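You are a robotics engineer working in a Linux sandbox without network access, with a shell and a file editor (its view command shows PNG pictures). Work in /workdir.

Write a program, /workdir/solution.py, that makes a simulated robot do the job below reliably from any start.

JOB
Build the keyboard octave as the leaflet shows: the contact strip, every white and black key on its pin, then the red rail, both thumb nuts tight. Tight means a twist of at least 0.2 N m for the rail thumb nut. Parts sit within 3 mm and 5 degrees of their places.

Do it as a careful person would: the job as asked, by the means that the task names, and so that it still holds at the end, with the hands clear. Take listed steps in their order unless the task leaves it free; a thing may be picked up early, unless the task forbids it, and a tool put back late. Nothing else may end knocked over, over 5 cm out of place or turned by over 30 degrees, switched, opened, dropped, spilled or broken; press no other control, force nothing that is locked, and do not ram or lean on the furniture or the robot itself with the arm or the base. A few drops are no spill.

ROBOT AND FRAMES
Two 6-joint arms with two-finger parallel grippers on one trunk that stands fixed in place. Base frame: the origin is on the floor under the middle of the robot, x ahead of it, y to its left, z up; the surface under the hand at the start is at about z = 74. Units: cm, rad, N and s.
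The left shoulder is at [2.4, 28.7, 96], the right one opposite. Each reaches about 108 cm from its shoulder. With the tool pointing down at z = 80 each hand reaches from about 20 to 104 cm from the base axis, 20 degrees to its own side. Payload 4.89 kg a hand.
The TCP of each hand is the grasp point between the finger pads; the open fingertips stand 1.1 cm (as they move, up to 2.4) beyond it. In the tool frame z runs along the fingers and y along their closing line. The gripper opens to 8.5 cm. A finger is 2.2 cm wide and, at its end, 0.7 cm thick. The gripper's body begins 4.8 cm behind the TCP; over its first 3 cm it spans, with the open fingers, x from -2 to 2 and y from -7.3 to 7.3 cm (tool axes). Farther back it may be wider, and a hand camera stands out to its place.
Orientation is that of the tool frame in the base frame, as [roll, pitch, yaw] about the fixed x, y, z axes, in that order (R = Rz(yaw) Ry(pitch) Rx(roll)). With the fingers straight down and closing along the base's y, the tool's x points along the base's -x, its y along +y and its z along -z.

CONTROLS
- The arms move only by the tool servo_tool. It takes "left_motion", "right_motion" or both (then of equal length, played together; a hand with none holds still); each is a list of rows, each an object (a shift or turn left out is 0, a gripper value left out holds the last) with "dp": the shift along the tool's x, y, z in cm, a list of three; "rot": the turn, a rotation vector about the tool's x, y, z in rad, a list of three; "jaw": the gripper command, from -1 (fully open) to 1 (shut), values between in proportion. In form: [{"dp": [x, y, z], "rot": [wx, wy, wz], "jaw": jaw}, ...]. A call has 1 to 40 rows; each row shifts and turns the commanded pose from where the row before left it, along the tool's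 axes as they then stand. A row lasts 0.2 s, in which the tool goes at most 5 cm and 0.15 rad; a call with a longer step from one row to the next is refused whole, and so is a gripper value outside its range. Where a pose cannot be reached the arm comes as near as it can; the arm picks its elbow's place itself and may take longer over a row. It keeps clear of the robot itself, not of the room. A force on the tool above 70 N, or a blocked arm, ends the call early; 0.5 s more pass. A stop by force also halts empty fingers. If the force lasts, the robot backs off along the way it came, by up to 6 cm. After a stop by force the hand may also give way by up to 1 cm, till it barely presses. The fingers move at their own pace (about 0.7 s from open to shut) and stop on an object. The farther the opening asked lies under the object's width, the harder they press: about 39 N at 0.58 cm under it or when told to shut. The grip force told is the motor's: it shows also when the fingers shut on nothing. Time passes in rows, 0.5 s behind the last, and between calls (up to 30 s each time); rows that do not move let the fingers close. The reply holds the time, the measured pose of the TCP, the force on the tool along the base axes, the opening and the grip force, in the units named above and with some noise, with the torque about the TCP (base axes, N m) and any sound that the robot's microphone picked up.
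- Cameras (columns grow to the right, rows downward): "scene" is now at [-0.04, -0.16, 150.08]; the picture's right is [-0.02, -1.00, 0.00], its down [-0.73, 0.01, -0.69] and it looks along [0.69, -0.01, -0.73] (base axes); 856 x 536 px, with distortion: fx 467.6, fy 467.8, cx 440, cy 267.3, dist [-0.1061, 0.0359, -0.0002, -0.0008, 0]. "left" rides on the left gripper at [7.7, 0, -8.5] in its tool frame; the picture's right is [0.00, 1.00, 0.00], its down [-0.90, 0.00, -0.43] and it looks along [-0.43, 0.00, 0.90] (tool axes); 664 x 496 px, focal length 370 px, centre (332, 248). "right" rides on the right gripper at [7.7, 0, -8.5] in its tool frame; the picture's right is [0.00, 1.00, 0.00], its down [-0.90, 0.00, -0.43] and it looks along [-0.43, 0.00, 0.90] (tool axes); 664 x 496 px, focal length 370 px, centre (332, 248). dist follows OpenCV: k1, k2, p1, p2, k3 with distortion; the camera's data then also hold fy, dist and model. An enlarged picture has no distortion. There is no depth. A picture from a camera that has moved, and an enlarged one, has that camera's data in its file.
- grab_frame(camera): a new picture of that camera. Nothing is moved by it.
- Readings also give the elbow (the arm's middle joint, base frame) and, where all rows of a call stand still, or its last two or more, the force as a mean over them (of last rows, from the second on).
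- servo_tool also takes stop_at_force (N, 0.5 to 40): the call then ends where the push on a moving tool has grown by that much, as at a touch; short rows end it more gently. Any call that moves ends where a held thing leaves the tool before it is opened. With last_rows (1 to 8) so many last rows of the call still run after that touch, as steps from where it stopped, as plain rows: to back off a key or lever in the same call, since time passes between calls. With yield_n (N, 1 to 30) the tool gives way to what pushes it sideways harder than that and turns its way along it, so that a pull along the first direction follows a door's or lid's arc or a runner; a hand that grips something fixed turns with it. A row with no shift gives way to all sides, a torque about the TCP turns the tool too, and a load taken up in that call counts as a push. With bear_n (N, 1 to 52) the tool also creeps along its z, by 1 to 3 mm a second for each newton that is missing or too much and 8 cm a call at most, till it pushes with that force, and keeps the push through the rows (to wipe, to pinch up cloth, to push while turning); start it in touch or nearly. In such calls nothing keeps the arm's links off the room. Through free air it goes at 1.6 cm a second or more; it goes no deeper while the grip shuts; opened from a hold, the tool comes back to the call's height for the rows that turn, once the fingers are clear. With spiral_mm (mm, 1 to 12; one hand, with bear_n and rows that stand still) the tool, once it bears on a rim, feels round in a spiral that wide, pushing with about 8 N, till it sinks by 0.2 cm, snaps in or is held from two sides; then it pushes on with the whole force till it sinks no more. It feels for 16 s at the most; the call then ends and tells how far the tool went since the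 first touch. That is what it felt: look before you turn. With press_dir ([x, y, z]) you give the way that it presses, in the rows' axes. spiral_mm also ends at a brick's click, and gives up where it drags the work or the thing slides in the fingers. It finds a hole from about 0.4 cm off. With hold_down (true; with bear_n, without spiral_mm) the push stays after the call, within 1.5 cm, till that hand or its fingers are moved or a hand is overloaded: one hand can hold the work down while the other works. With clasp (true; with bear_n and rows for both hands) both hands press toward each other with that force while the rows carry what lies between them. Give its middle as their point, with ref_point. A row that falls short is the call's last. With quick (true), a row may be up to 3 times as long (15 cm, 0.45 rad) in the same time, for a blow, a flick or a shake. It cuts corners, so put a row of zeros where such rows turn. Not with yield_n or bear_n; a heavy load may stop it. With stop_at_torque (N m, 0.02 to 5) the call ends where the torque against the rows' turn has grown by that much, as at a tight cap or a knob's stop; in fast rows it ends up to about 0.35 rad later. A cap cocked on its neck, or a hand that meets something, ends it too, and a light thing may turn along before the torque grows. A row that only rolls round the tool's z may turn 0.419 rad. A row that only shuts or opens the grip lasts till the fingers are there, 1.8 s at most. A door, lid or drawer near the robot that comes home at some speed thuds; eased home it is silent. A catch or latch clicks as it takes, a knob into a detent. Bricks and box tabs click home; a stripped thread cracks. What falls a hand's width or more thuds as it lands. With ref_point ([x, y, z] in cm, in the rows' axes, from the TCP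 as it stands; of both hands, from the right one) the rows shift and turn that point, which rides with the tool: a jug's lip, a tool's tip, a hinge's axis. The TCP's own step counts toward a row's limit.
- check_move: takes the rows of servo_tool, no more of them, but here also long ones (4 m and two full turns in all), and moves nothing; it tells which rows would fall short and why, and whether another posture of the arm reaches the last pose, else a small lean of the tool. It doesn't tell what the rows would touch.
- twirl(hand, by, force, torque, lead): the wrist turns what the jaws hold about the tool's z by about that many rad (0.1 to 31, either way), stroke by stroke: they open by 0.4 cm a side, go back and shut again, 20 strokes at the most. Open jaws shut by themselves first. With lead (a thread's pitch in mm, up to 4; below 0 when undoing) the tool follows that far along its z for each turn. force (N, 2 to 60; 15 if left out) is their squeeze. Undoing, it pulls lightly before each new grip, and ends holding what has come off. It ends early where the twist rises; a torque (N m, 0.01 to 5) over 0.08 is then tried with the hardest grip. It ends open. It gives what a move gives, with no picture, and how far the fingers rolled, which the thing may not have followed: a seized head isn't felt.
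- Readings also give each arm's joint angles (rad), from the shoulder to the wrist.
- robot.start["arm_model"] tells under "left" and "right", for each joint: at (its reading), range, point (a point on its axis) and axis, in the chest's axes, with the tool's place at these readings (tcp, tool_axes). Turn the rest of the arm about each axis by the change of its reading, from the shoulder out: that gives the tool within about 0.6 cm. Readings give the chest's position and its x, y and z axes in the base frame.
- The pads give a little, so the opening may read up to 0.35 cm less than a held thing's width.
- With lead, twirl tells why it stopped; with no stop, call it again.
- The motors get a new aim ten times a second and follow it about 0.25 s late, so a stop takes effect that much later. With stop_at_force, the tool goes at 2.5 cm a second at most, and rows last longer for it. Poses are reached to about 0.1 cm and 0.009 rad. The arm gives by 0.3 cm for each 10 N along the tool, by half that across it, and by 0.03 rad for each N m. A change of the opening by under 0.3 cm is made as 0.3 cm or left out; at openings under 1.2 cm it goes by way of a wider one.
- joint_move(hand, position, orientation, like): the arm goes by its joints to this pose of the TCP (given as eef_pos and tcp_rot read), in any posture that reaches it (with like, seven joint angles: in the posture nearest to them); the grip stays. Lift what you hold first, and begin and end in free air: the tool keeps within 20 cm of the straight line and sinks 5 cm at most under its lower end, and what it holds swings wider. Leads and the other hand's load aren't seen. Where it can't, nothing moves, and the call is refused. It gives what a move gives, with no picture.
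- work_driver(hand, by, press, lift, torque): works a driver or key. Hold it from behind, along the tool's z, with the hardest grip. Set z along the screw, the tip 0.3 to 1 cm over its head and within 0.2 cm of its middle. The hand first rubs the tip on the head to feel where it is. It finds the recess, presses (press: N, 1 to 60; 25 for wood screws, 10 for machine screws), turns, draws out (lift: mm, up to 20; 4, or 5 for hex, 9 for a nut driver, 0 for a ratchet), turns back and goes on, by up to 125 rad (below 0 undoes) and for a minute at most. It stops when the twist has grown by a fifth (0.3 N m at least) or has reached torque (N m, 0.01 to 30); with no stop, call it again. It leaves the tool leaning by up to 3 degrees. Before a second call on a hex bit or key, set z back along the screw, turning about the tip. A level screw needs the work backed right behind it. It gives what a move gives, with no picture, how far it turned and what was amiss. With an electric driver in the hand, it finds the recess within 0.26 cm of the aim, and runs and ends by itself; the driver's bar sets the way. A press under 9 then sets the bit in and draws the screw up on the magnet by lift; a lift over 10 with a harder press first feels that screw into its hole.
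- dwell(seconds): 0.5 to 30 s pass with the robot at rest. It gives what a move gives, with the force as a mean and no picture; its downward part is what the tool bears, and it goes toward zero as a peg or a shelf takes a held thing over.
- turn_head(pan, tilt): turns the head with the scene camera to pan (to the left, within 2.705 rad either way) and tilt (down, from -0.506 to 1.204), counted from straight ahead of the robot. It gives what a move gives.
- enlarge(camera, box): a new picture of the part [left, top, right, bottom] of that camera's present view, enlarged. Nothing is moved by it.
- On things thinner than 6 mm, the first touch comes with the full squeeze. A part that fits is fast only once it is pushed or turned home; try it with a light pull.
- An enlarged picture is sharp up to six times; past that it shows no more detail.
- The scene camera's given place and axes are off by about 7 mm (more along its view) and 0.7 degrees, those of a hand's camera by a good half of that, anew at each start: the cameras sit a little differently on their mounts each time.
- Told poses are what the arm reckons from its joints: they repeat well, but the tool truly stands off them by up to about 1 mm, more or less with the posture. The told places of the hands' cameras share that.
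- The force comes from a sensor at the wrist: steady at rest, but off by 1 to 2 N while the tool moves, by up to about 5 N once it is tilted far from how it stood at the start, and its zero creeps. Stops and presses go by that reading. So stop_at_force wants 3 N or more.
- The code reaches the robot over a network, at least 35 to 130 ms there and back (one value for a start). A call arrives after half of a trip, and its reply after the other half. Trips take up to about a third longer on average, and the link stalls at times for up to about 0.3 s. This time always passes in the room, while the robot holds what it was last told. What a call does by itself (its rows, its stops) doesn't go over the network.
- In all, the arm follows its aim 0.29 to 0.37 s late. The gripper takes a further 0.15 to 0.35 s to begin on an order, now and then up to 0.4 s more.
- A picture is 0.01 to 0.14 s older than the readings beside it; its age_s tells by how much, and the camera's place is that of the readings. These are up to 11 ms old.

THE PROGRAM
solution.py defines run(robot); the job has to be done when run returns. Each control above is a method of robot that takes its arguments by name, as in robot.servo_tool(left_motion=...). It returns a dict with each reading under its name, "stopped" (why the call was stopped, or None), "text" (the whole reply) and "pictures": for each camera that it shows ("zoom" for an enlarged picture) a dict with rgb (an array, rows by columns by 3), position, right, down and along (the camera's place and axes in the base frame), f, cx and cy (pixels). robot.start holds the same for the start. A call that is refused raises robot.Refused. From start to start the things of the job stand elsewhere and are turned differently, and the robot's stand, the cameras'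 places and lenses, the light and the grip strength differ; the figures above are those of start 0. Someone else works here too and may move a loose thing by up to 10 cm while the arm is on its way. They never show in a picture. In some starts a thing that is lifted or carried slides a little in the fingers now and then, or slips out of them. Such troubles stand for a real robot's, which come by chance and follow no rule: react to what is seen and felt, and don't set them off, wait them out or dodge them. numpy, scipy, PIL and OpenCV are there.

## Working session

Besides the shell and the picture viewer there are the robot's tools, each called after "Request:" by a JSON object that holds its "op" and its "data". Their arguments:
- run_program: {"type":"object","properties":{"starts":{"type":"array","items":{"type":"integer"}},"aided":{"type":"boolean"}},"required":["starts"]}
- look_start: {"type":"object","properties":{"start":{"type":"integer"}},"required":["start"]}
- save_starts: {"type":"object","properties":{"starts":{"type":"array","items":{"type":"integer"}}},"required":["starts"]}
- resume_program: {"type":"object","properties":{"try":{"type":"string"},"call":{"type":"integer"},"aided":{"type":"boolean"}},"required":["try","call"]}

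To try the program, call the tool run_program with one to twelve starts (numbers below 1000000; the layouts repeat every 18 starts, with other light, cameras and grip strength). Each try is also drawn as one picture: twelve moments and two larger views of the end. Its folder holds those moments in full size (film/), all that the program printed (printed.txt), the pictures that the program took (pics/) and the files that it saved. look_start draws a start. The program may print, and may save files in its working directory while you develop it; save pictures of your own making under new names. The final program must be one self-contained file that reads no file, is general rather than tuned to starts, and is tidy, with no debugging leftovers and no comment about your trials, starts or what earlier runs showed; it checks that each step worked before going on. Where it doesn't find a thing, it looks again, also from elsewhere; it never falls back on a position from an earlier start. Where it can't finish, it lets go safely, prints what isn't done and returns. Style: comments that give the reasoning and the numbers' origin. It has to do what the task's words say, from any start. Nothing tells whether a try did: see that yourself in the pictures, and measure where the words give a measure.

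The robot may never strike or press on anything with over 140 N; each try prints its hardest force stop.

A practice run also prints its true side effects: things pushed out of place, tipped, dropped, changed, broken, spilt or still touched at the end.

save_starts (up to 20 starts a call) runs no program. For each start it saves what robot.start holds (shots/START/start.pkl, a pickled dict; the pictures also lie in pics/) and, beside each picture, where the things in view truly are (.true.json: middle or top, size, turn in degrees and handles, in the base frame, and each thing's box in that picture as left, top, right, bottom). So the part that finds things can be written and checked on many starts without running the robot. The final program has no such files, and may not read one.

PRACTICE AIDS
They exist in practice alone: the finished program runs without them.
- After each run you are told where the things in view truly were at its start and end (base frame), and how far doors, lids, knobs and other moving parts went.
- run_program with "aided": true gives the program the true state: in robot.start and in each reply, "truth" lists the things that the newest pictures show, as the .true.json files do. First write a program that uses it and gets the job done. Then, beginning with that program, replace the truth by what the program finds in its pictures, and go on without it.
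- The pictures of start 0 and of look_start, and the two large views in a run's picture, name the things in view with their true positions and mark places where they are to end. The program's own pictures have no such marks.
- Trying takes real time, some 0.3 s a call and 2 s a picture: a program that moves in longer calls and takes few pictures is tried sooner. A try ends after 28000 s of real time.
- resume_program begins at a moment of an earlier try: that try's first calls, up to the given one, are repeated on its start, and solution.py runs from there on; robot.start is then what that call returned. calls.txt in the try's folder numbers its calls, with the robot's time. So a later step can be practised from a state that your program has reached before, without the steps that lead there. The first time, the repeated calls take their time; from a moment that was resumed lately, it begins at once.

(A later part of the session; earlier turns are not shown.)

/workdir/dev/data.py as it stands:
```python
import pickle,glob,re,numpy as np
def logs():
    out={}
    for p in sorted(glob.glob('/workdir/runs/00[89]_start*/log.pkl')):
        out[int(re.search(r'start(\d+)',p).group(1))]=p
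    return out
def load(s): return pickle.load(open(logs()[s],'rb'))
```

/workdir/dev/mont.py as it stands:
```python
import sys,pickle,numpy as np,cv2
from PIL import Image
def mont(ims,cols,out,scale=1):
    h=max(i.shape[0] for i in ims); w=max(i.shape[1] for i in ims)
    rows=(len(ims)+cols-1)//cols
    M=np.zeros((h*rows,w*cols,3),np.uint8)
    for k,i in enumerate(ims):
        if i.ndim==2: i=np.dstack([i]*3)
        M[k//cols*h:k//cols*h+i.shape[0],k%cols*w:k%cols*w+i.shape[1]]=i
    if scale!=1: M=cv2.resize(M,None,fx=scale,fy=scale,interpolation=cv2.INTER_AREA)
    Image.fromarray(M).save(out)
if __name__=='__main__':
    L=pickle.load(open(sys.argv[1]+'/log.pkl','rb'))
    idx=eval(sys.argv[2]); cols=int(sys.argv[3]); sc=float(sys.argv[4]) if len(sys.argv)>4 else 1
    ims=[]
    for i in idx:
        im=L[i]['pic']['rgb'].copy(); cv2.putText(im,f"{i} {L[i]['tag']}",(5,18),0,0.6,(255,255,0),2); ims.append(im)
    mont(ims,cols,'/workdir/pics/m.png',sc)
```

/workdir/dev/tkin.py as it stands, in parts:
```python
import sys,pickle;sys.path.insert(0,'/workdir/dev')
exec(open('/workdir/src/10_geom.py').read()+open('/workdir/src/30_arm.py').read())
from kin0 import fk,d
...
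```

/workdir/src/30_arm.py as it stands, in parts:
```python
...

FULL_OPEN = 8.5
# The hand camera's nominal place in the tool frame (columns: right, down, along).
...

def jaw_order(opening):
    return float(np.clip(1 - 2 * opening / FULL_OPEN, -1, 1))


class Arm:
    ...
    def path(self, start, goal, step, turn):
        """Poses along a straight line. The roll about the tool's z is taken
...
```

View /workdir/pics/m.png

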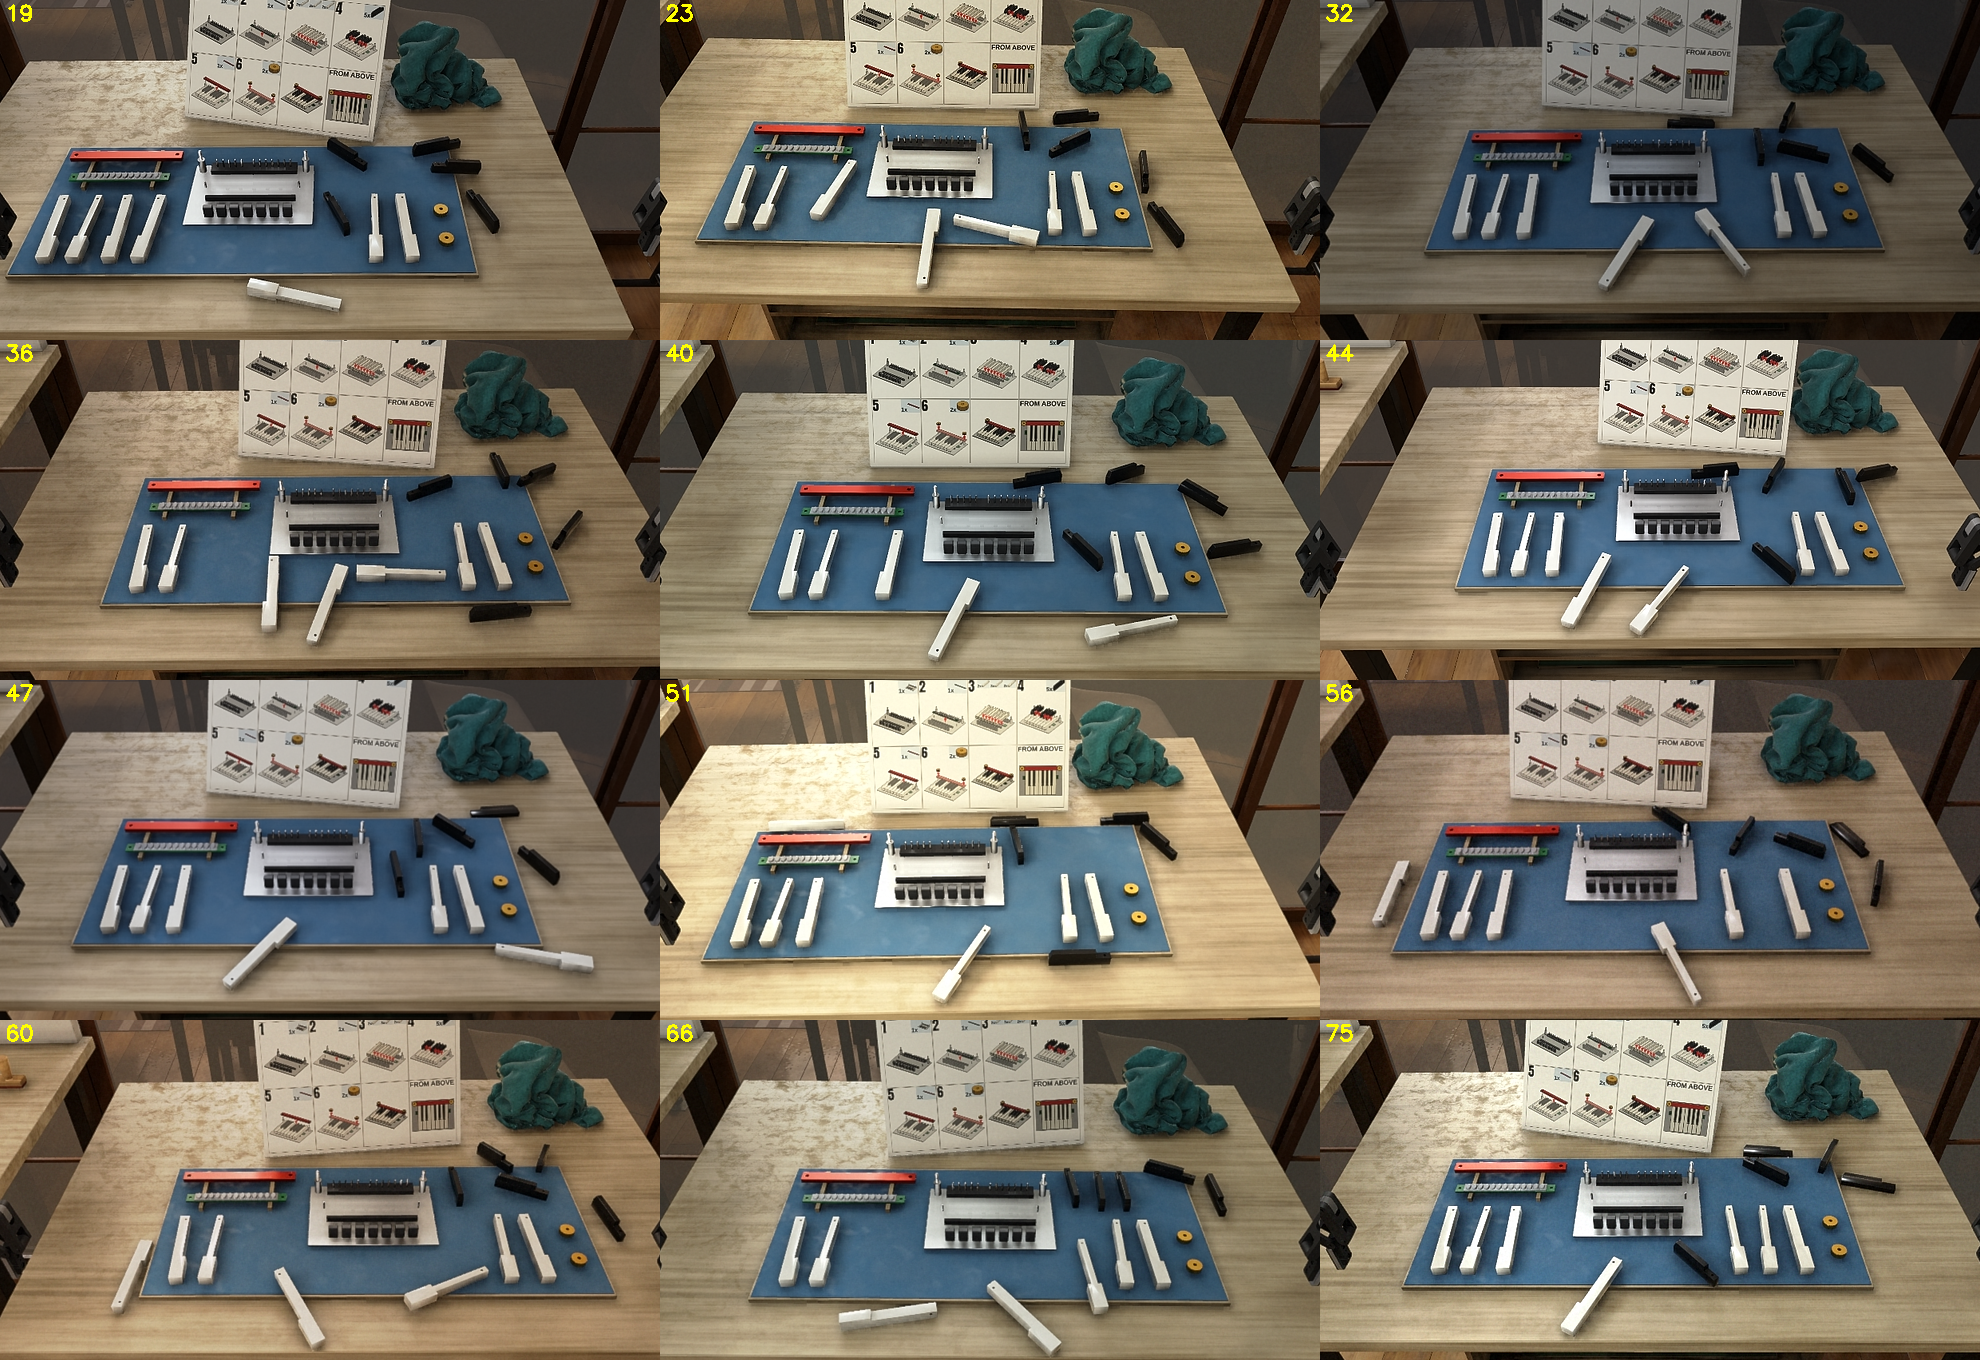

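```bash
cd /workdir && python3 dev/mont.py runs/009_start51 "range(5,23)" 5 0.6
```

```text
(no output)
```

View /workdir/pics/m.png

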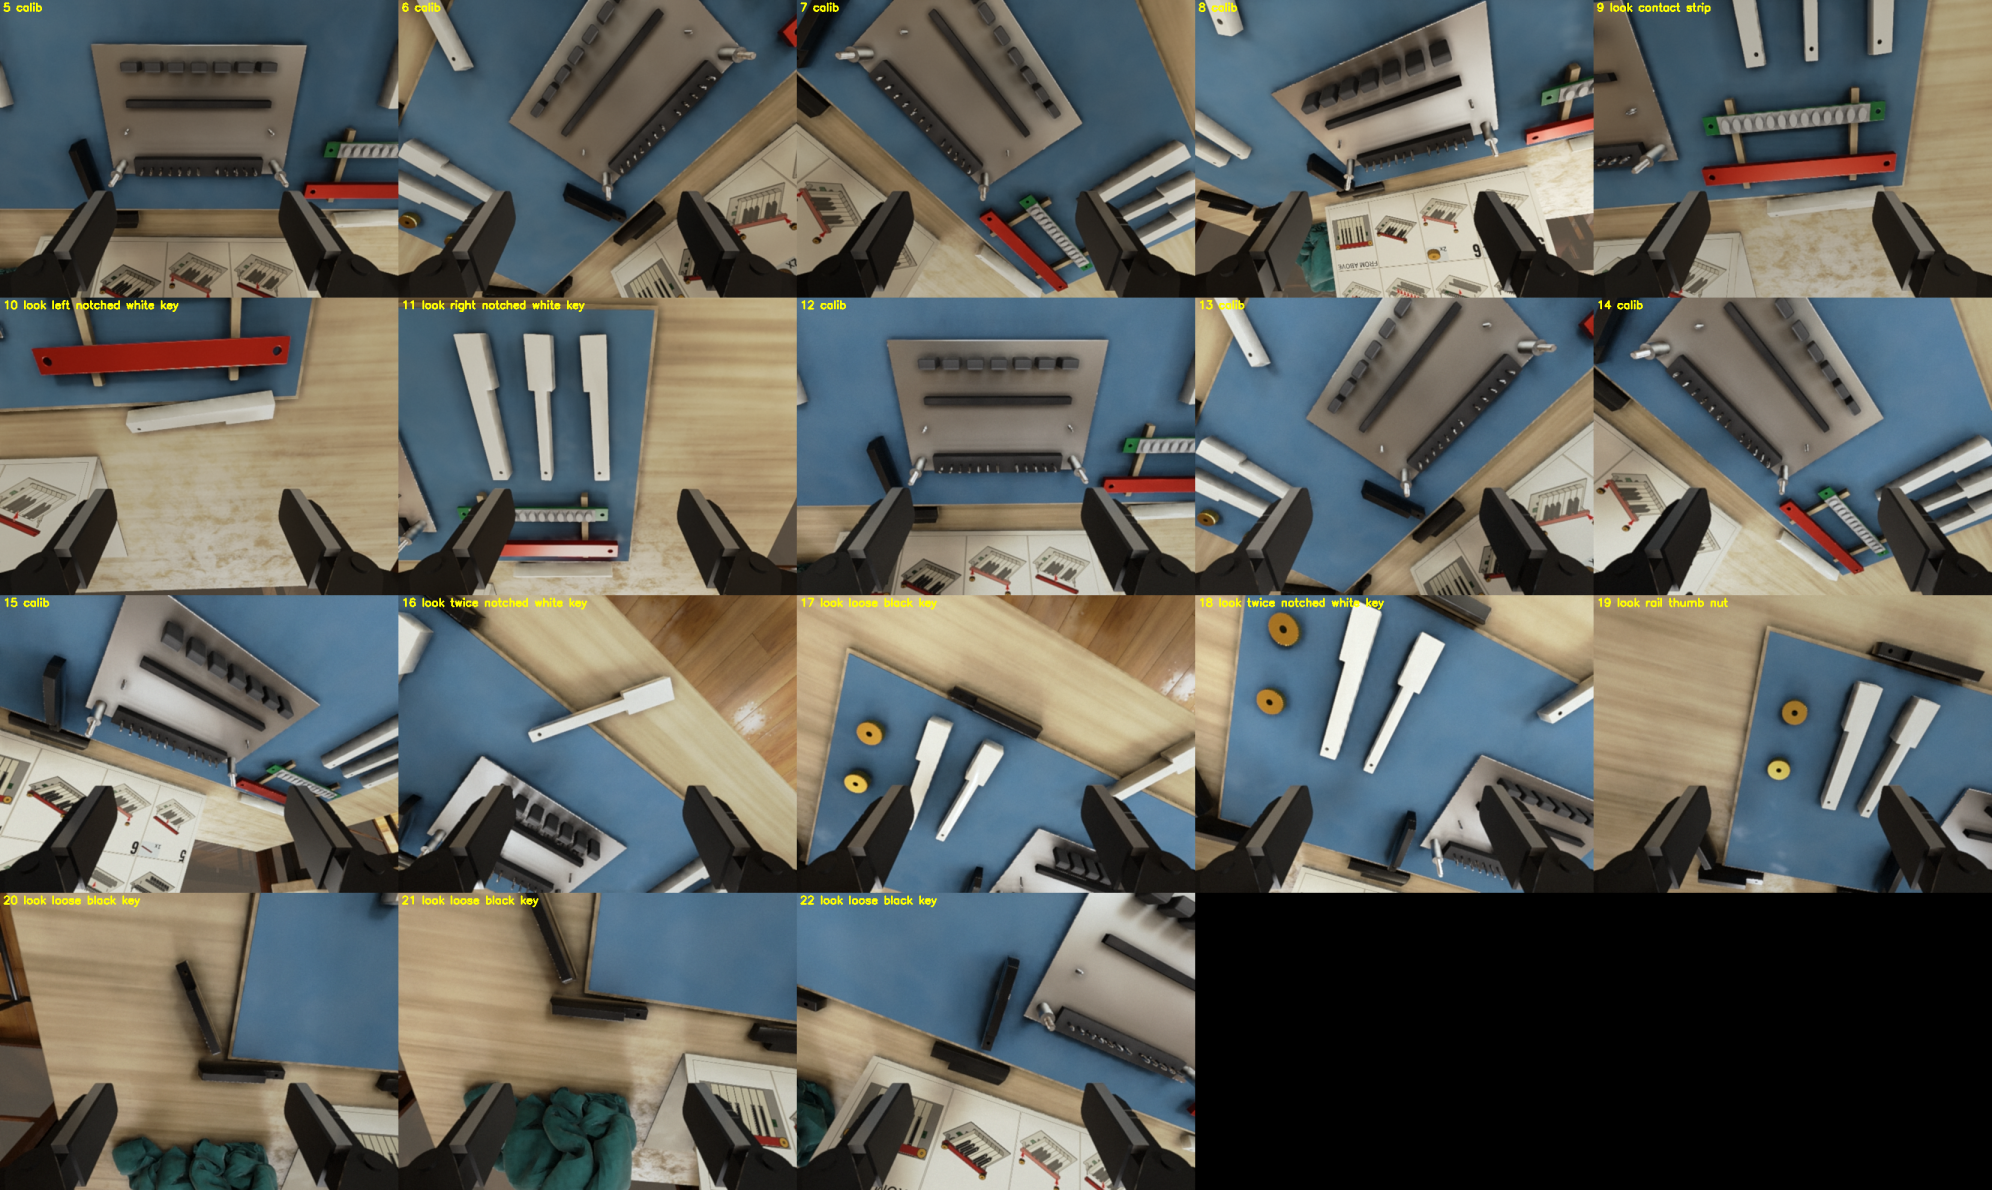

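```bash
cd /workdir && cat > src/10_geom.py <<'EOF'
import itertools
from dataclasses import dataclass
from functools import lru_cache

import cv2
import numpy as np
from numpy.linalg import inv, norm
from scipy.spatial import ConvexHull
from scipy.spatial.transform import Rotation


class Trouble(Exception):
    """A step did not work out; the caller looks again or gives up."""


# ----------------------------------------------------------------------------
# Poses are 4 x 4 matrices; lengths are in cm and angles in rad.
# ----------------------------------------------------------------------------

def rigid(shift=(0, 0, 0), turn=(0, 0, 0)):
    pose = np.eye(4)
    pose[:3, :3] = cv2.Rodrigues(np.array(turn, float))[0]
    pose[:3, 3] = shift
    return pose


def rot_x(angle):
    return rigid(turn=(angle, 0, 0))


def rot_y(angle):
    return rigid(turn=(0, angle, 0))


def rot_z(angle):
    return rigid(turn=(0, 0, angle))


def raised(pose, height):
    return rigid((0, 0, height)) @ pose


def carry(pose, points):
    return np.asarray(points) @ pose[:3, :3].T + pose[:3, 3]


def rotvec(pose):
    return Rotation.from_matrix(pose[:3, :3]).as_rotvec()


def difference(pose, other):
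    """Shift and turn from one pose to another, in the axes of the first."""
    change = inv(pose) @ other
    return np.r_[change[:3, 3], rotvec(change)]


def heading(pose):
    return np.arctan2(pose[1, 0], pose[0, 0])


def wrap(angle):
    return (angle + np.pi) % (2 * np.pi) - np.pi


def unit(vector):
    return vector / np.maximum(norm(vector, axis=-1, keepdims=True), 1e-9)


DOWN = rot_y(np.pi)     # fingers down, closing along y, camera on the robot's side

EOF
cat > src/20_shapes.py <<'EOF'

# ----------------------------------------------------------------------------
# Shapes. One model of each thing serves for fitting it to pictures, for
# telling what it hides, and for keeping clear of it.
# ----------------------------------------------------------------------------

def box(x, y, z):
    return np.array(list(itertools.product(x, y, z)), float)


def circle(x, y, z, radius, sides=16):
    angle = np.arange(sides) * 2 * np.pi / sides
    return np.c_[x + radius * np.cos(angle), y + radius * np.sin(angle), np.full(sides, z)]


def peg(x, y, heights, radius, sides=8):
    return np.vstack([circle(x, y, z, radius, sides) for z in heights])


class Shape:
    """A union of convex solids, each given by its corners. Marks are outlines
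    on a level face (a hole, a pocket), as (corners, +1 on top or -1 beneath)."""

    def __init__(self, solids, marks=(), spacing=0.3):
        self.solids = solids
        planes, edges = [], []
        for corners in solids:
            hull = ConvexHull(corners)
            faces = np.unique(hull.equations.round(6) + 0.0, axis=0)
            planes.append(faces)
            on = abs(corners @ faces[:, :3].T + faces[:, 3]) < 1e-3
            for a, b in itertools.combinations(range(len(faces)), 2):
                ends = corners[on[:, a] & on[:, b]]
                if len(ends) == 2:
                    edges.append((*ends, faces[a, :3], faces[b, :3]))
        for ring, side in marks:
            face = np.array([0, 0, side])
            edges += [(a, b, face, face) for a, b in zip(ring, np.roll(ring, 1, 0))]
        self.planes = np.vstack(planes)
        self.first = np.cumsum([0] + [len(p) for p in planes[:-1]])
        rows = []
        for a, b, face, other in edges:
            count = int(np.ceil(norm(b - a) / spacing))
            rows += [np.r_[a + (b - a) * (i + 0.5) / count, (b - a) / count, face, other] for i in range(count)]
        points, steps, faces, others = np.split(np.array(rows), 4, axis=1)
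        # Where another solid covers one of its two faces, an edge is only a seam.
        self.is_mark = (faces == others).all(1)
        real = self.is_mark | ((self.gap(points + 0.02 * faces - 0.005 * others) > 0)
                               & (self.gap(points + 0.02 * others - 0.005 * faces) > 0))
        self.points, self.steps, self.faces, self.others, self.is_mark = (
            a[real] for a in (points, steps, faces, others, self.is_mark))
        self.corners = np.vstack(solids)
        self.middle = (self.corners.min(0) + self.corners.max(0)) / 2
        self.radius = norm(self.corners - self.middle, axis=1).max()

    def gap(self, points):
        """About how far each point lies outside the shape (inside: below zero)."""
        beyond = self.planes[:, :3] @ points.T + self.planes[:, 3:]
        return np.maximum.reduceat(beyond, self.first).min(0)

    def hides(self, points, eye):
        """Whether the line from each point to the eye passes through the shape."""
        start = self.planes[:, :3] @ points.T + self.planes[:, 3:] + 0.02
        rate = (self.planes[:, :3] @ eye + self.planes[:, 3])[:, None] + 0.02 - start
        crossing = -start / np.where(abs(rate) < 1e-9, 1e-9, rate)
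        enters = np.maximum.reduceat(np.where(rate <= -1e-9, crossing, 0).clip(0), self.first)
        leaves = np.minimum.reduceat(np.where(rate > -1e-9, crossing, 1).clip(None, 1), self.first)
        return (enters < leaves).any(0)


@dataclass(eq=False)
class Body:
    shape: Shape
    pose: np.ndarray

    @property
    def middle(self):
        return carry(self.pose, self.shape.middle)

    def gap(self, other):
        """The least distance between two bodies, to within the spacing of their edge points."""
        apart = norm(self.middle - other.middle) - self.shape.radius - other.shape.radius
        if apart > 3:
            return apart
        between = inv(self.pose) @ other.pose
        return min(self.shape.gap(carry(between, other.shape.points)).min(),
                   other.shape.gap(carry(inv(between), self.shape.points)).min())


# All sizes below were measured in the hand cameras' pictures. A part's frame
# lies in the middle of its underside, with x along it, toward a key's hole.

def through_hole(x, top, radius):
    return [(circle(x, 0, top, radius, 10), 1), (circle(x, 0, 0, radius, 10), -1)]


def white_key(right, left):
    """The head is hollow underneath; the tail is notched to 0.55 from the middle."""
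    pocket = np.array([(-7.25, -0.85, 0), (-2.75, -0.85, 0), (-2.75, 0.85, 0), (-7.25, 0.85, 0)])
    return Shape([box((-7.5, -2.5), (-1.1, 1.1), (0, 1.8)), box((-2.5, 7.5), (-right, left), (0, 1.8))],
                 through_hole(6.5, 1.8, 0.19) + [(pocket, -1)])


RIGHT_NOTCHED, TWICE_NOTCHED, LEFT_NOTCHED = white_key(0.55, 1.1), white_key(0.55, 0.55), white_key(1.1, 0.55)
BLACK_KEY = Shape([box((-5.05, 5.05), (-0.55, 0.55), (0, 1.8)),
                   np.r_[box((-5.05, 2.5), (-0.55, 0.55), [1.8]), box((-4.61, 2.5), (-0.47, 0.47), [2.9])]],
                  through_hole(4.06, 1.8, 0.2))
STRIP = Shape([box((-9.5, 9.5), (-1, 1), (0, 0.35)), box((-8.06, 8.06), (-0.97, 0.97), (0.35, 0.5))],
              through_hole(-8.8, 0.35, 0.26) + through_hole(8.8, 0.35, 0.26))
RAIL = Shape([box((-11, 11), (-1.1, 1.1), (0, 0.9))], through_hole(-10, 0.9, 0.35) + through_hole(10, 0.9, 0.35))
NUT = Shape([peg(0, 0, (0, 1.3), 1.28, 24)], through_hole(0, 1.3, 0.34))

# The chassis' frame lies in the middle of its plate's top, with x toward the
# pins and y toward the low notes. Pins stand half a white key's pitch apart.
PLATE_THICKNESS, PIN_X, PIN_PITCH, POST = 0.6, 6.43, 1.175, (6.45, 10.0)
CHASSIS = Shape(
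    [box((-8, 8), (-11.45, 11.45), (-PLATE_THICKNESS, 0)),
     box((5.27, 7.75), (-8.26, 8.26), (0, 0.96)),                   # bar that carries the pins
     box((-2.22, -1.44), (-8.26, 8.26), (0, 1.0))]                  # bar that the keys rest on
    + [box((-6.39, -5.45), (y - 0.77, y + 0.77), (0, 2.41)) for y in np.arange(-6, 7, 2) * PIN_PITCH]
    + [peg(PIN_X, k * PIN_PITCH, (0.96, 2.6), 0.16) for k in range(-6, 7) if k != 1]
    + [solid for side in (-1, 1) for solid in (
        peg(1.69, 8.8 * side, (0, 1.35), 0.16),                     # pin for the strip
        peg(POST[0], POST[1] * side, (0, 2.85), 0.69, 16),
        peg(POST[0], POST[1] * side, (2.85, 4.9), 0.3))], spacing=0.4)

FULL_OPEN = 8.5
# The hand camera's nominal place in the tool frame (columns: right, down, along).
CAMERA = rigid((7.7, 0, -8.5), (0, -np.radians(25.5), 0)) @ rot_z(np.pi / 2)


def tip_reach(opening):
    """How far the fingertips stand beyond the TCP. They swing on links 5.7 cm
    long, from 1.1 cm when open to 2.4 cm when nearly shut."""
    return np.sqrt(5.7 ** 2 - (opening / 2 - 0.6) ** 2) - 3.3


@lru_cache(maxsize=None)
def hand_shape(opening):
    """Pads, pad carriers, finger links and body in the tool frame."""
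    inner, tip = opening / 2, tip_reach(opening)
    knuckle = 6.3 + opening / FULL_OPEN
    sections = [(1.1, [(inner, tip), (inner + 0.7, tip), (inner + 0.7, tip - 3.75), (inner, tip - 3.75)]),
                (1.1, [(inner + 0.5, tip - 0.63), (inner + 1.15, tip - 0.63), (inner + 1.4, tip - 1.15),
                       (inner + 1.6, tip - 3.75), (inner + 0.5, tip - 3.75)]),
                (2.0, [(inner + 0.1, tip - 3.75), (inner + 1.8, tip - 3.4), (knuckle, -4.0), (knuckle, -7.8),
                       (0, -7.8), (0, -4.8)])]
    solids = [np.array([(x, side * y, z) for y, z in outline for x in (-half, half)])
              for half, outline in sections for side in (-1, 1)]
    return Shape(solids + [peg(0, 0, (-26, -7.8), 4.8)], spacing=0.6)

EOF
python3 - <<'EOF'
import re
s=open('/workdir/src/30_arm.py').read()
a=s.index('FULL_OPEN = 8.5'); b=s.index('def jaw_order')
open('/workdir/src/30_arm.py','w').write(s[:a]+s[b:])
EOF
cat > src/40_vision.py <<'EOF'

# ----------------------------------------------------------------------------
# Vision. Colour templates propose where parts lie; their shapes are then fitted
# to the edges in one or more pictures, which gives poses to about half a mm.
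# ----------------------------------------------------------------------------

class View:
    """A picture without distortion, and the hands that may stand in its way.
    The camera's mount is a Body, so that a fit can correct it like any other."""

    def __init__(self, picture, mount, hands=()):
        axes = np.column_stack([picture["right"], picture["down"], picture["along"]])
        self.told = rigid(picture["position"], Rotation.from_matrix(axes).as_rotvec())
        self.mount, self.hands = mount, list(hands)
        self.focal = picture["f"]
        self.centre = np.array([picture["cx"], picture["cy"]]) - 0.5    # pixel middles are whole numbers
        self.size = np.array(picture["rgb"].shape[1::-1])
        # In logarithms a contrast is the same in any light; the 25 keeps the grain of dark areas down.
        self.image = cv2.GaussianBlur(np.log(picture["rgb"].astype(np.float32) + 25), (0, 0), 0.7)

    @property
    def pose(self):
        return self.told @ self.mount.pose

    def project(self, points):
        seen = carry(inv(self.pose), points)
        return seen[..., :2] / np.maximum(seen[..., 2:], 0.1) * self.focal + self.centre

    def colours(self, pixels):
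        pixels = pixels.astype(np.float32)
        return cv2.remap(self.image, pixels[..., 0], pixels[..., 1], cv2.INTER_LINEAR,
                         borderMode=cv2.BORDER_REPLICATE)

    def sees(self, points, bodies=()):
        pixels = self.project(points)
        seen = ((pixels > 3) & (pixels < self.size - 4)).all(1)
        for body in [*self.hands, *bodies]:
            back = inv(body.pose)
            local, eye = carry(back, points[seen]), carry(back, self.pose[:3, 3])
            # Only lines that pass through the body's bounding sphere need the exact test.
            near = norm(np.cross(unit(local - eye), body.shape.middle - eye), axis=1) < body.shape.radius
            if near.any():
                seen[np.flatnonzero(seen)[near]] = ~body.shape.hides(local[near], eye)
        return seen


class Outline:
    """The edges of a body that a view shows."""

    def __init__(self, view, body, others=()):
        self.view, self.body, shape = view, body, body.shape
        toward = carry(inv(body.pose), view.pose[:3, 3]) - shape.points
        front, other_front = (toward * shape.faces).sum(1) > 0, (toward * shape.others).sum(1) > 0
        rim = front != other_front
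        crease = front & other_front & (shape.is_mark | ((shape.faces * shape.others).sum(1) < 0.8))
        chosen = np.flatnonzero(rim | crease)
        chosen = chosen[view.sees(carry(body.pose, shape.points[chosen]), [body, *others])]
        self.points, self.steps = shape.points[chosen], shape.steps[chosen]
        self.outward = (shape.faces + shape.others)[chosen]
        self.is_rim, self.is_mark = rim[chosen], shape.is_mark[chosen]

    def measure(self, reach):
        """The contrast across each edge point, in half pixels out to the reach
        on both sides, and how the point shifts with the body's and the camera's pose."""
        view, pose = self.view, self.body.pose
        self.pixels = view.project(carry(pose, self.points))
        along = view.project(carry(pose, self.points + self.steps)) - self.pixels
        self.length, along = norm(along, axis=1), unit(along)
        across = along[:, ::-1] * [1, -1]
        outward = view.project(carry(pose, self.points + 0.1 * self.outward)) - self.pixels
        across *= np.where((across * outward).sum(1) < 0, -1, 1)[:, None]
        line = self.pixels[:, None] + np.arange(-reach - 1, reach + 1.1, 0.5)[:, None] * across[:, None]
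        width = np.minimum(self.length / 3, 1.5)[:, None, None] * along[:, None]
        self.profile = sum(view.colours(line + k * width) for k in (-1, 0, 1)) / 3
        self.contrast = norm(self.profile[:, 2:] - self.profile[:, :-2], axis=2)

        relative = inv(view.pose) @ pose
        seen = carry(relative, self.points)
        slope = np.c_[across, -(across * seen[:, :2]).sum(1) / seen[:, 2]] * view.focal / seen[:, 2:]
        own = slope @ relative[:3, :3]
        self.by_body = np.c_[own, np.cross(self.points, own)]
        self.by_mount = -np.c_[slope, np.cross(seen, slope)]
        return self

    def offsets(self, reach):
        """Pixels from each edge point to the best edge near it, and that edge's weight."""
        contrast = self.measure(reach).contrast
        before, here, after = contrast[:, :-2], contrast[:, 1:-1], contrast[:, 2:]
        distance = np.arange(-reach, reach + 0.1, 0.5)
        merit = ((here >= before) & (here > after) & (here > FAINT)) * np.minimum(here, STRONG)
        best = np.arange(len(here)), (merit * np.exp(-0.5 * (distance / (0.6 * reach)) ** 2)).argmax(1)
        bend = np.minimum(before[best] - 2 * here[best] + after[best], -1e-6)
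        offset = distance[best[1]] + 0.25 * np.clip((before[best] - after[best]) / bend, -1, 1)
        return offset, merit[best] / STRONG * np.minimum(self.length / 3, 1)


FAINT, STRONG = 0.035, 0.2      # contrast per pixel: just above the grain, and a plain edge


def outlines(views, bodies, others=()):
    found = [Outline(view, body, [b for b in [*bodies, *others] if b is not body])
             for view in views for body in bodies]
    return [outline for outline in found if len(outline.points)]


def fit(views, slack, others=(), reaches=(6, 4, 3, 2, 2)):
    """Shift bodies (and camera mounts) until their edges lie on the pictures'.
    slack maps each to the uncertainty of its present pose: 3 shifts, 3 turns."""
    column = {body: slice(6 * i, 6 * i + 6) for i, body in enumerate(slack)}
    expected = {body: body.pose for body in slack}
    stiffness = np.concatenate(list(slack.values())) ** -2.0
    for turn, reach in enumerate(reaches):
        if turn % 3 == 0:
            lines = outlines(views, [body for body in slack if body.shape], others)
        if not lines:
            return
        slopes, offsets, weights = [], [], []
        for line in lines:
            offset, weight = line.offsets(reach)
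            slope = np.zeros((len(offset), len(stiffness)))
            slope[:, column[line.body]] = line.by_body
            if line.view.mount in column:
                slope[:, column[line.view.mount]] = line.by_mount
            slopes.append(slope), offsets.append(offset), weights.append(weight)
        slope, offset, weight = map(np.concatenate, (slopes, offsets, weights))
        drift = np.concatenate([difference(expected[body], body.pose) for body in slack])
        change = np.zeros(len(stiffness))
        for _ in range(5):      # reweighted least squares: stray edges count ever less
            weighted = slope.T * weight / (1 + ((slope @ change - offset) / (0.3 * reach)) ** 2)
            change = np.linalg.solve(weighted @ slope + np.diag(stiffness), weighted @ offset - stiffness * drift)
        for body in slack:
            body.pose = body.pose @ rigid(*np.split(change[column[body]], 2))


def snap(views, body, motions, others=()):
    """Give the body the one of these small motions (rows of shift and turn in
    its own axes) that puts most of its outline on edges."""
    total = np.zeros(len(motions))
    for line in outlines(views, [body], others):
        shifts = line.measure(1).by_body @ motions.T
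        reach = int(np.clip(abs(shifts).max(), 2, 60))
        contrast = cv2.dilate(np.minimum(line.measure(reach).contrast, STRONG), np.ones((1, 5)))
        index = np.clip(np.rint(2 * (shifts + reach)).astype(int) + 1, 0, contrast.shape[1] - 1)
        total += (line.length * np.where(line.is_rim | line.is_mark, 1, 0.4)) @ np.take_along_axis(contrast, index, 1)
    body.pose = body.pose @ rigid(*np.split(motions[total.argmax()], 2))


def level_motions(pose, along, across, turn, steps=(13, 9, 7)):
    """A grid of level shifts and turns about the vertical, in the pose's axes."""
    up = pose[2, :3]
    side = unit(np.cross(up, [1, 0, 0]))
    grid = box(*(np.linspace(-span, span, n) for span, n in zip((along, across, turn), steps)))
    return np.c_[grid[:, :2] @ [np.cross(side, up), side], grid[:, 2:] * up]

EOF
cat > dev/lib.py <<'EOF'
import sys,glob,time
sys.path.insert(0,'/workdir/dev')
for f in sorted(glob.glob('/workdir/src/[1-9]*.py')): exec(compile(open(f).read(),f,'exec'))
from data import *
from mont import mont
np.set_printoptions(precision=3,suppress=True,linewidth=150)
def mkview(e,mount=None):
    hands=[Body(hand_shape(round(e['opening'],1)),e['pose'])] if e.get('pose') is not None else []
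    v=View(e['pic'],mount or Body(None,np.eye(4)),hands); v.rgb=e['pic']['rgb']; return v
def draw(v,bodies,scale=1.0,others=(),crop=None,hand=False,text=None):
    rgb=getattr(v,'rgb',None)
    if rgb is None: rgb=np.clip(np.exp(v.image)-25,0,255)
    im=cv2.resize((255*(rgb/255.)**.75).astype(np.uint8),None,fx=scale,fy=scale,interpolation=cv2.INTER_CUBIC)
    def dots(uv,col):
        for u in uv:
            if abs(u).max()<5000: cv2.circle(im,tuple((((u+.5)*scale-.5)*16).astype(int)),13,col,-1,cv2.LINE_AA,4)
    for l in outlines([v],bodies,others):
        off,w=l.offsets(2); ok=(w>0)&(abs(off)<1.2)
        dots(l.pixels[ok],(0,255,0)); dots(l.pixels[~ok],(255,0,0))
    if hand:
        for h in v.hands: dots(v.project(carry(h.pose,h.shape.points)),(255,255,0))
    if crop is not None:
        c=((v.project(bodies[0].middle)+.5)*scale).astype(int); im=np.pad(im,((crop,crop),(crop,crop),(0,0)))
        c=np.clip(c,0,np.array(im.shape[1::-1])-2*crop); im=im[c[1]:c[1]+2*crop,c[0]:c[0]+2*crop].copy()
    if text: cv2.putText(im,text,(4,16),0,.5,(255,255,0),1,cv2.LINE_AA)
    return im
def chassis_true(L):
    t=[t for t in L[0]['truth'] if 'strip' in t['name']][0]['centre']
    return np.array([t[0]-4,t[1]-25.5,75.65])
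EOF
cat > dev/t_cal.py <<'EOF'
exec(open('/workdir/dev/lib.py').read())
out={}
for s in logs():
    L=load(s); C=chassis_true(L)
    for h in ('left','right'):
        m=Body(None,np.eye(4)); V=[mkview(e,m) for e in L if e['tag']=='calib' and e['hand']==h]
        ch=Body(CHASSIS,rigid(C+[.3,-.3,0])); t=time.time()
        fit(V,{ch:[1,1,1,.002,.002,.05],m:[.4,.4,.4,.007,.007,.007]},reaches=(12,8,6,4,3,2,2,2))
        r=np.concatenate([l.offsets(2)[0][l.offsets(2)[1]>0] for l in outlines(V,[ch])])
        print(s,h[0],difference(rigid(C),ch.pose)*[1,1,1,57,57,57],difference(np.eye(4),m.pose)*[1,1,1,57,57,57],len(r),np.median(abs(r)).round(2),round(time.time()-t,1))
        out[s,h]=(m.pose,ch.pose)
pickle.dump(out,open('/workdir/dev/cal.pkl','wb'))
mont([draw(v,[ch],1.4,hand=True) for v in V[:2]],2,'/workdir/pics/m.png')
EOF
python3 dev/t_cal.py
```

```text
19 l [ 0.113 -0.084 -0.006 -0.156  0.035  0.176] [ 0.043 -0.075  0.365  0.348  0.042 -0.411] 4586 0.43 0.3
19 r [ 0.03  -0.13  -0.267 -0.19  -0.07   0.132] [-0.096  0.029 -0.365 -0.205 -0.213 -0.63 ] 4635 0.43 0.2
23 l [ 0.015 -0.101  0.05  -0.074 -0.044  0.081] [ 0.4    0.025  0.274  0.203 -0.174 -0.365] 4510 0.45 0.2
23 r [-0.107 -0.    -0.102 -0.032 -0.031 -0.247] [ 0.258 -0.331  0.704 -0.041 -0.483 -0.892] 4655 0.4 0.2
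32 l [ 0.006  0.077  0.034 -0.044 -0.078  0.22 ] [ 0.241  0.286  0.458  0.246  0.294 -0.293] 4513 0.46 0.4
32 r [-0.048  0.059 -0.01   0.06   0.019 -0.06 ] [-0.311 -0.318  0.719 -0.035 -0.141  0.191] 4592 0.43 0.3
36 l [-0.036 -0.14   0.015 -0.157 -0.095  0.29 ] [-0.157  0.048 -0.011  0.091  0.721 -0.344] 4499 0.42 0.4
36 r [-0.142 -0.067 -0.326 -0.013  0.229 -2.433] [ 0.895 -0.945 -0.167 -1.998 -2.168  0.995] 2698 0.91 0.4
40 l [-0.026  0.017  0.082 -0.028  0.01   0.15 ] [ 0.197 -0.435 -0.138  0.022  0.099 -0.345] 4434 0.51 0.3
40 r [ 0.123  0.131  0.005  0.14   0.036 -0.245] [-0.151 -0.146 -0.057  0.103 -0.06   0.688] 4596 0.44 0.3
44 l [ 0.365 -0.228 -0.141  0.218  0.006 -1.12 ] [-0.023  0.019 -0.394  0.648 -0.716  1.151] 4200 0.55 0.3
44 r [ 0.152 -0.022 -0.198  0.04   0.028 -0.043] [-0.16  -0.359  0.392  0.189 -0.056 -0.122] 4506 0.44 0.3
47 l [ 0.271 -0.161 -0.08   0.11   0.012 -1.735] [ 0.535 -0.061 -0.416  1.013 -0.869  1.64 ] 4407 0.6 0.2
47 r [ 0.167  0.011 -0.15   0.028  0.029 -0.053] [-0.001  0.059 -0.014  0.044  0.038  0.09 ] 4447 0.49 0.2
51 l [ 0.026  0.135  0.067 -0.037 -0.016  0.38 ] [-0.006 -0.113  0.589  0.002  0.472 -0.45 ] 4455 0.5 0.2
51 r [-0.028  0.127 -0.068  0.28  -0.082 -0.556] [ 0.035 -0.149  0.914 -0.143 -0.517  0.512] 4460 0.53 0.2
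56 l [ 0.087 -0.12   0.06  -0.034 -0.043 -0.154] [-0.326  0.523  0.526  0.056  0.143  0.194] 4408 0.49 0.3
56 r [-0.02  -0.081  0.034  0.112  0.011  0.101] [-0.4    0.17  -0.466  0.162 -0.114  0.102] 4497 0.43 0.2
60 l [ 0.077 -0.078  0.11  -0.157 -0.164  0.05 ] [-0.507  0.029 -0.234 -0.129  0.292 -0.137] 4528 0.44 0.3
60 r [ 0.054 -0.201 -0.061  0.068  0.022 -0.249] [ 0.232  0.39   0.171  0.208 -0.295  0.371] 4459 0.48 0.3
66 l [ 0.147 -0.056  0.022 -0.135 -0.075  0.198] [ 0.592 -0.027  0.403  0.05   0.094 -0.277] 4449 0.46 0.3
66 r [ 0.019 -0.088 -0.058 -0.044 -0.111  0.229] [-0.126  0.356 -0.047 -0.483  0.108 -0.421] 4457 0.45 0.3
75 l [-0.041  0.067  0.007 -0.059  0.004  0.2  ] [ 0.074 -0.2    0.062 -0.086  0.161 -0.66 ] 4574 0.45 0.3
75 r [ 0.096  0.086 -0.105 -0.008  0.056  0.016] [-0.033  0.094  0.433  0.104 -0.015 -0.307] 4422 0.45 0.4
79 l [ 0.004 -0.105 -0.003  0.155  0.197 -0.859] [-0.173  0.127  0.351  0.57  -0.811  0.757] 4326 0.57 0.4
79 r [-0.017  0.138 -0.102  0.003  0.091  0.214] [-0.037 -0.211 -0.536  0.341 -0.013 -0.069] 4539 0.48 0.4
```

View /workdir/pics/m.png

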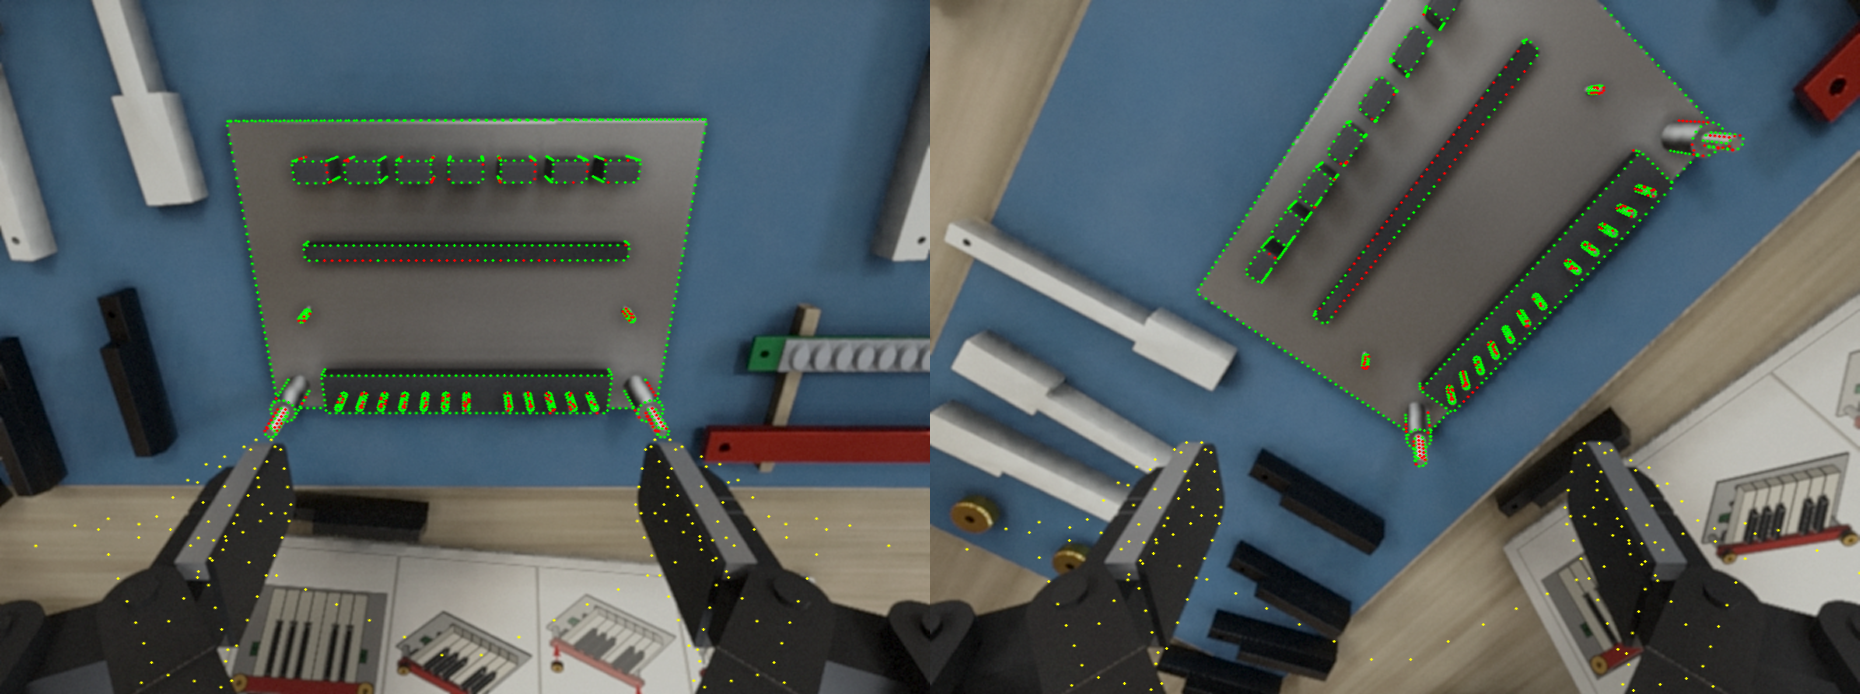

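```bash
cd /workdir && python3 - <<'EOF'
s=open('src/20_shapes.py').read()
a=s.index("    knuckle = 6.3"); b=s.index("    solids = [np.array([(x, side")
s=s[:a]+'''    sections = [(1.1, [(inner, tip), (inner + 0.7, tip), (inner + 0.7, tip - 3.75), (inner, tip - 3.75)]),
                (1.1, [(inner + 0.5, tip - 0.63), (inner + 1.15, tip - 0.63), (inner + 1.4, tip - 1.15),
                       (inner + 1.5, tip - 3.75), (inner + 0.5, tip - 3.75)]),
                (1.4, [(inner + 1.4, tip - 3.4), (inner + 3.1, tip - 4.7), (max(6.3, inner + 3.1), -5.8),
                       (6.5, -8.5), (2, -8.5)]),
                (2.0, [(inner, tip - 3.9), (inner + 1.4, tip - 3.9), (2.5, -7.8), (0, -7.8), (0, -5.5)])]
'''+s[b:]
open('src/20_shapes.py','w').write(s)
s=open('src/40_vision.py').read()
s=s.replace("sum(1) < 0.8))","sum(1) < 0.6))")
open('src/40_vision.py','w').write(s)
EOF
cat > dev/t_hand.py <<'EOF'
exec(open('/workdir/dev/lib.py').read())
L=pickle.load(open('/workdir/runs/005_start2/log.pkl','rb'))
print(L[10].keys())
ims=[]
for i in (10,11,12,13,14,15):
    e=L[i]; v=View(e['pic'],Body(None,np.eye(4))); v.rgb=e['pic']['rgb']; print(i,e['tag'],{k:e[k] for k in e if k in('w','width','opening')})
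    ims.append(v.rgb)
mont(ims,3,'/workdir/pics/m.png')
EOF
python3 dev/t_hand.py
```

```text
dict_keys(['tag', 'hand', 'box', 'pic', 'pose', 'truth'])
10 fing0 {}
11 fing1.5 {}
12 fing3 {}
13 fing5 {}
14 held {}
15 held {}
```

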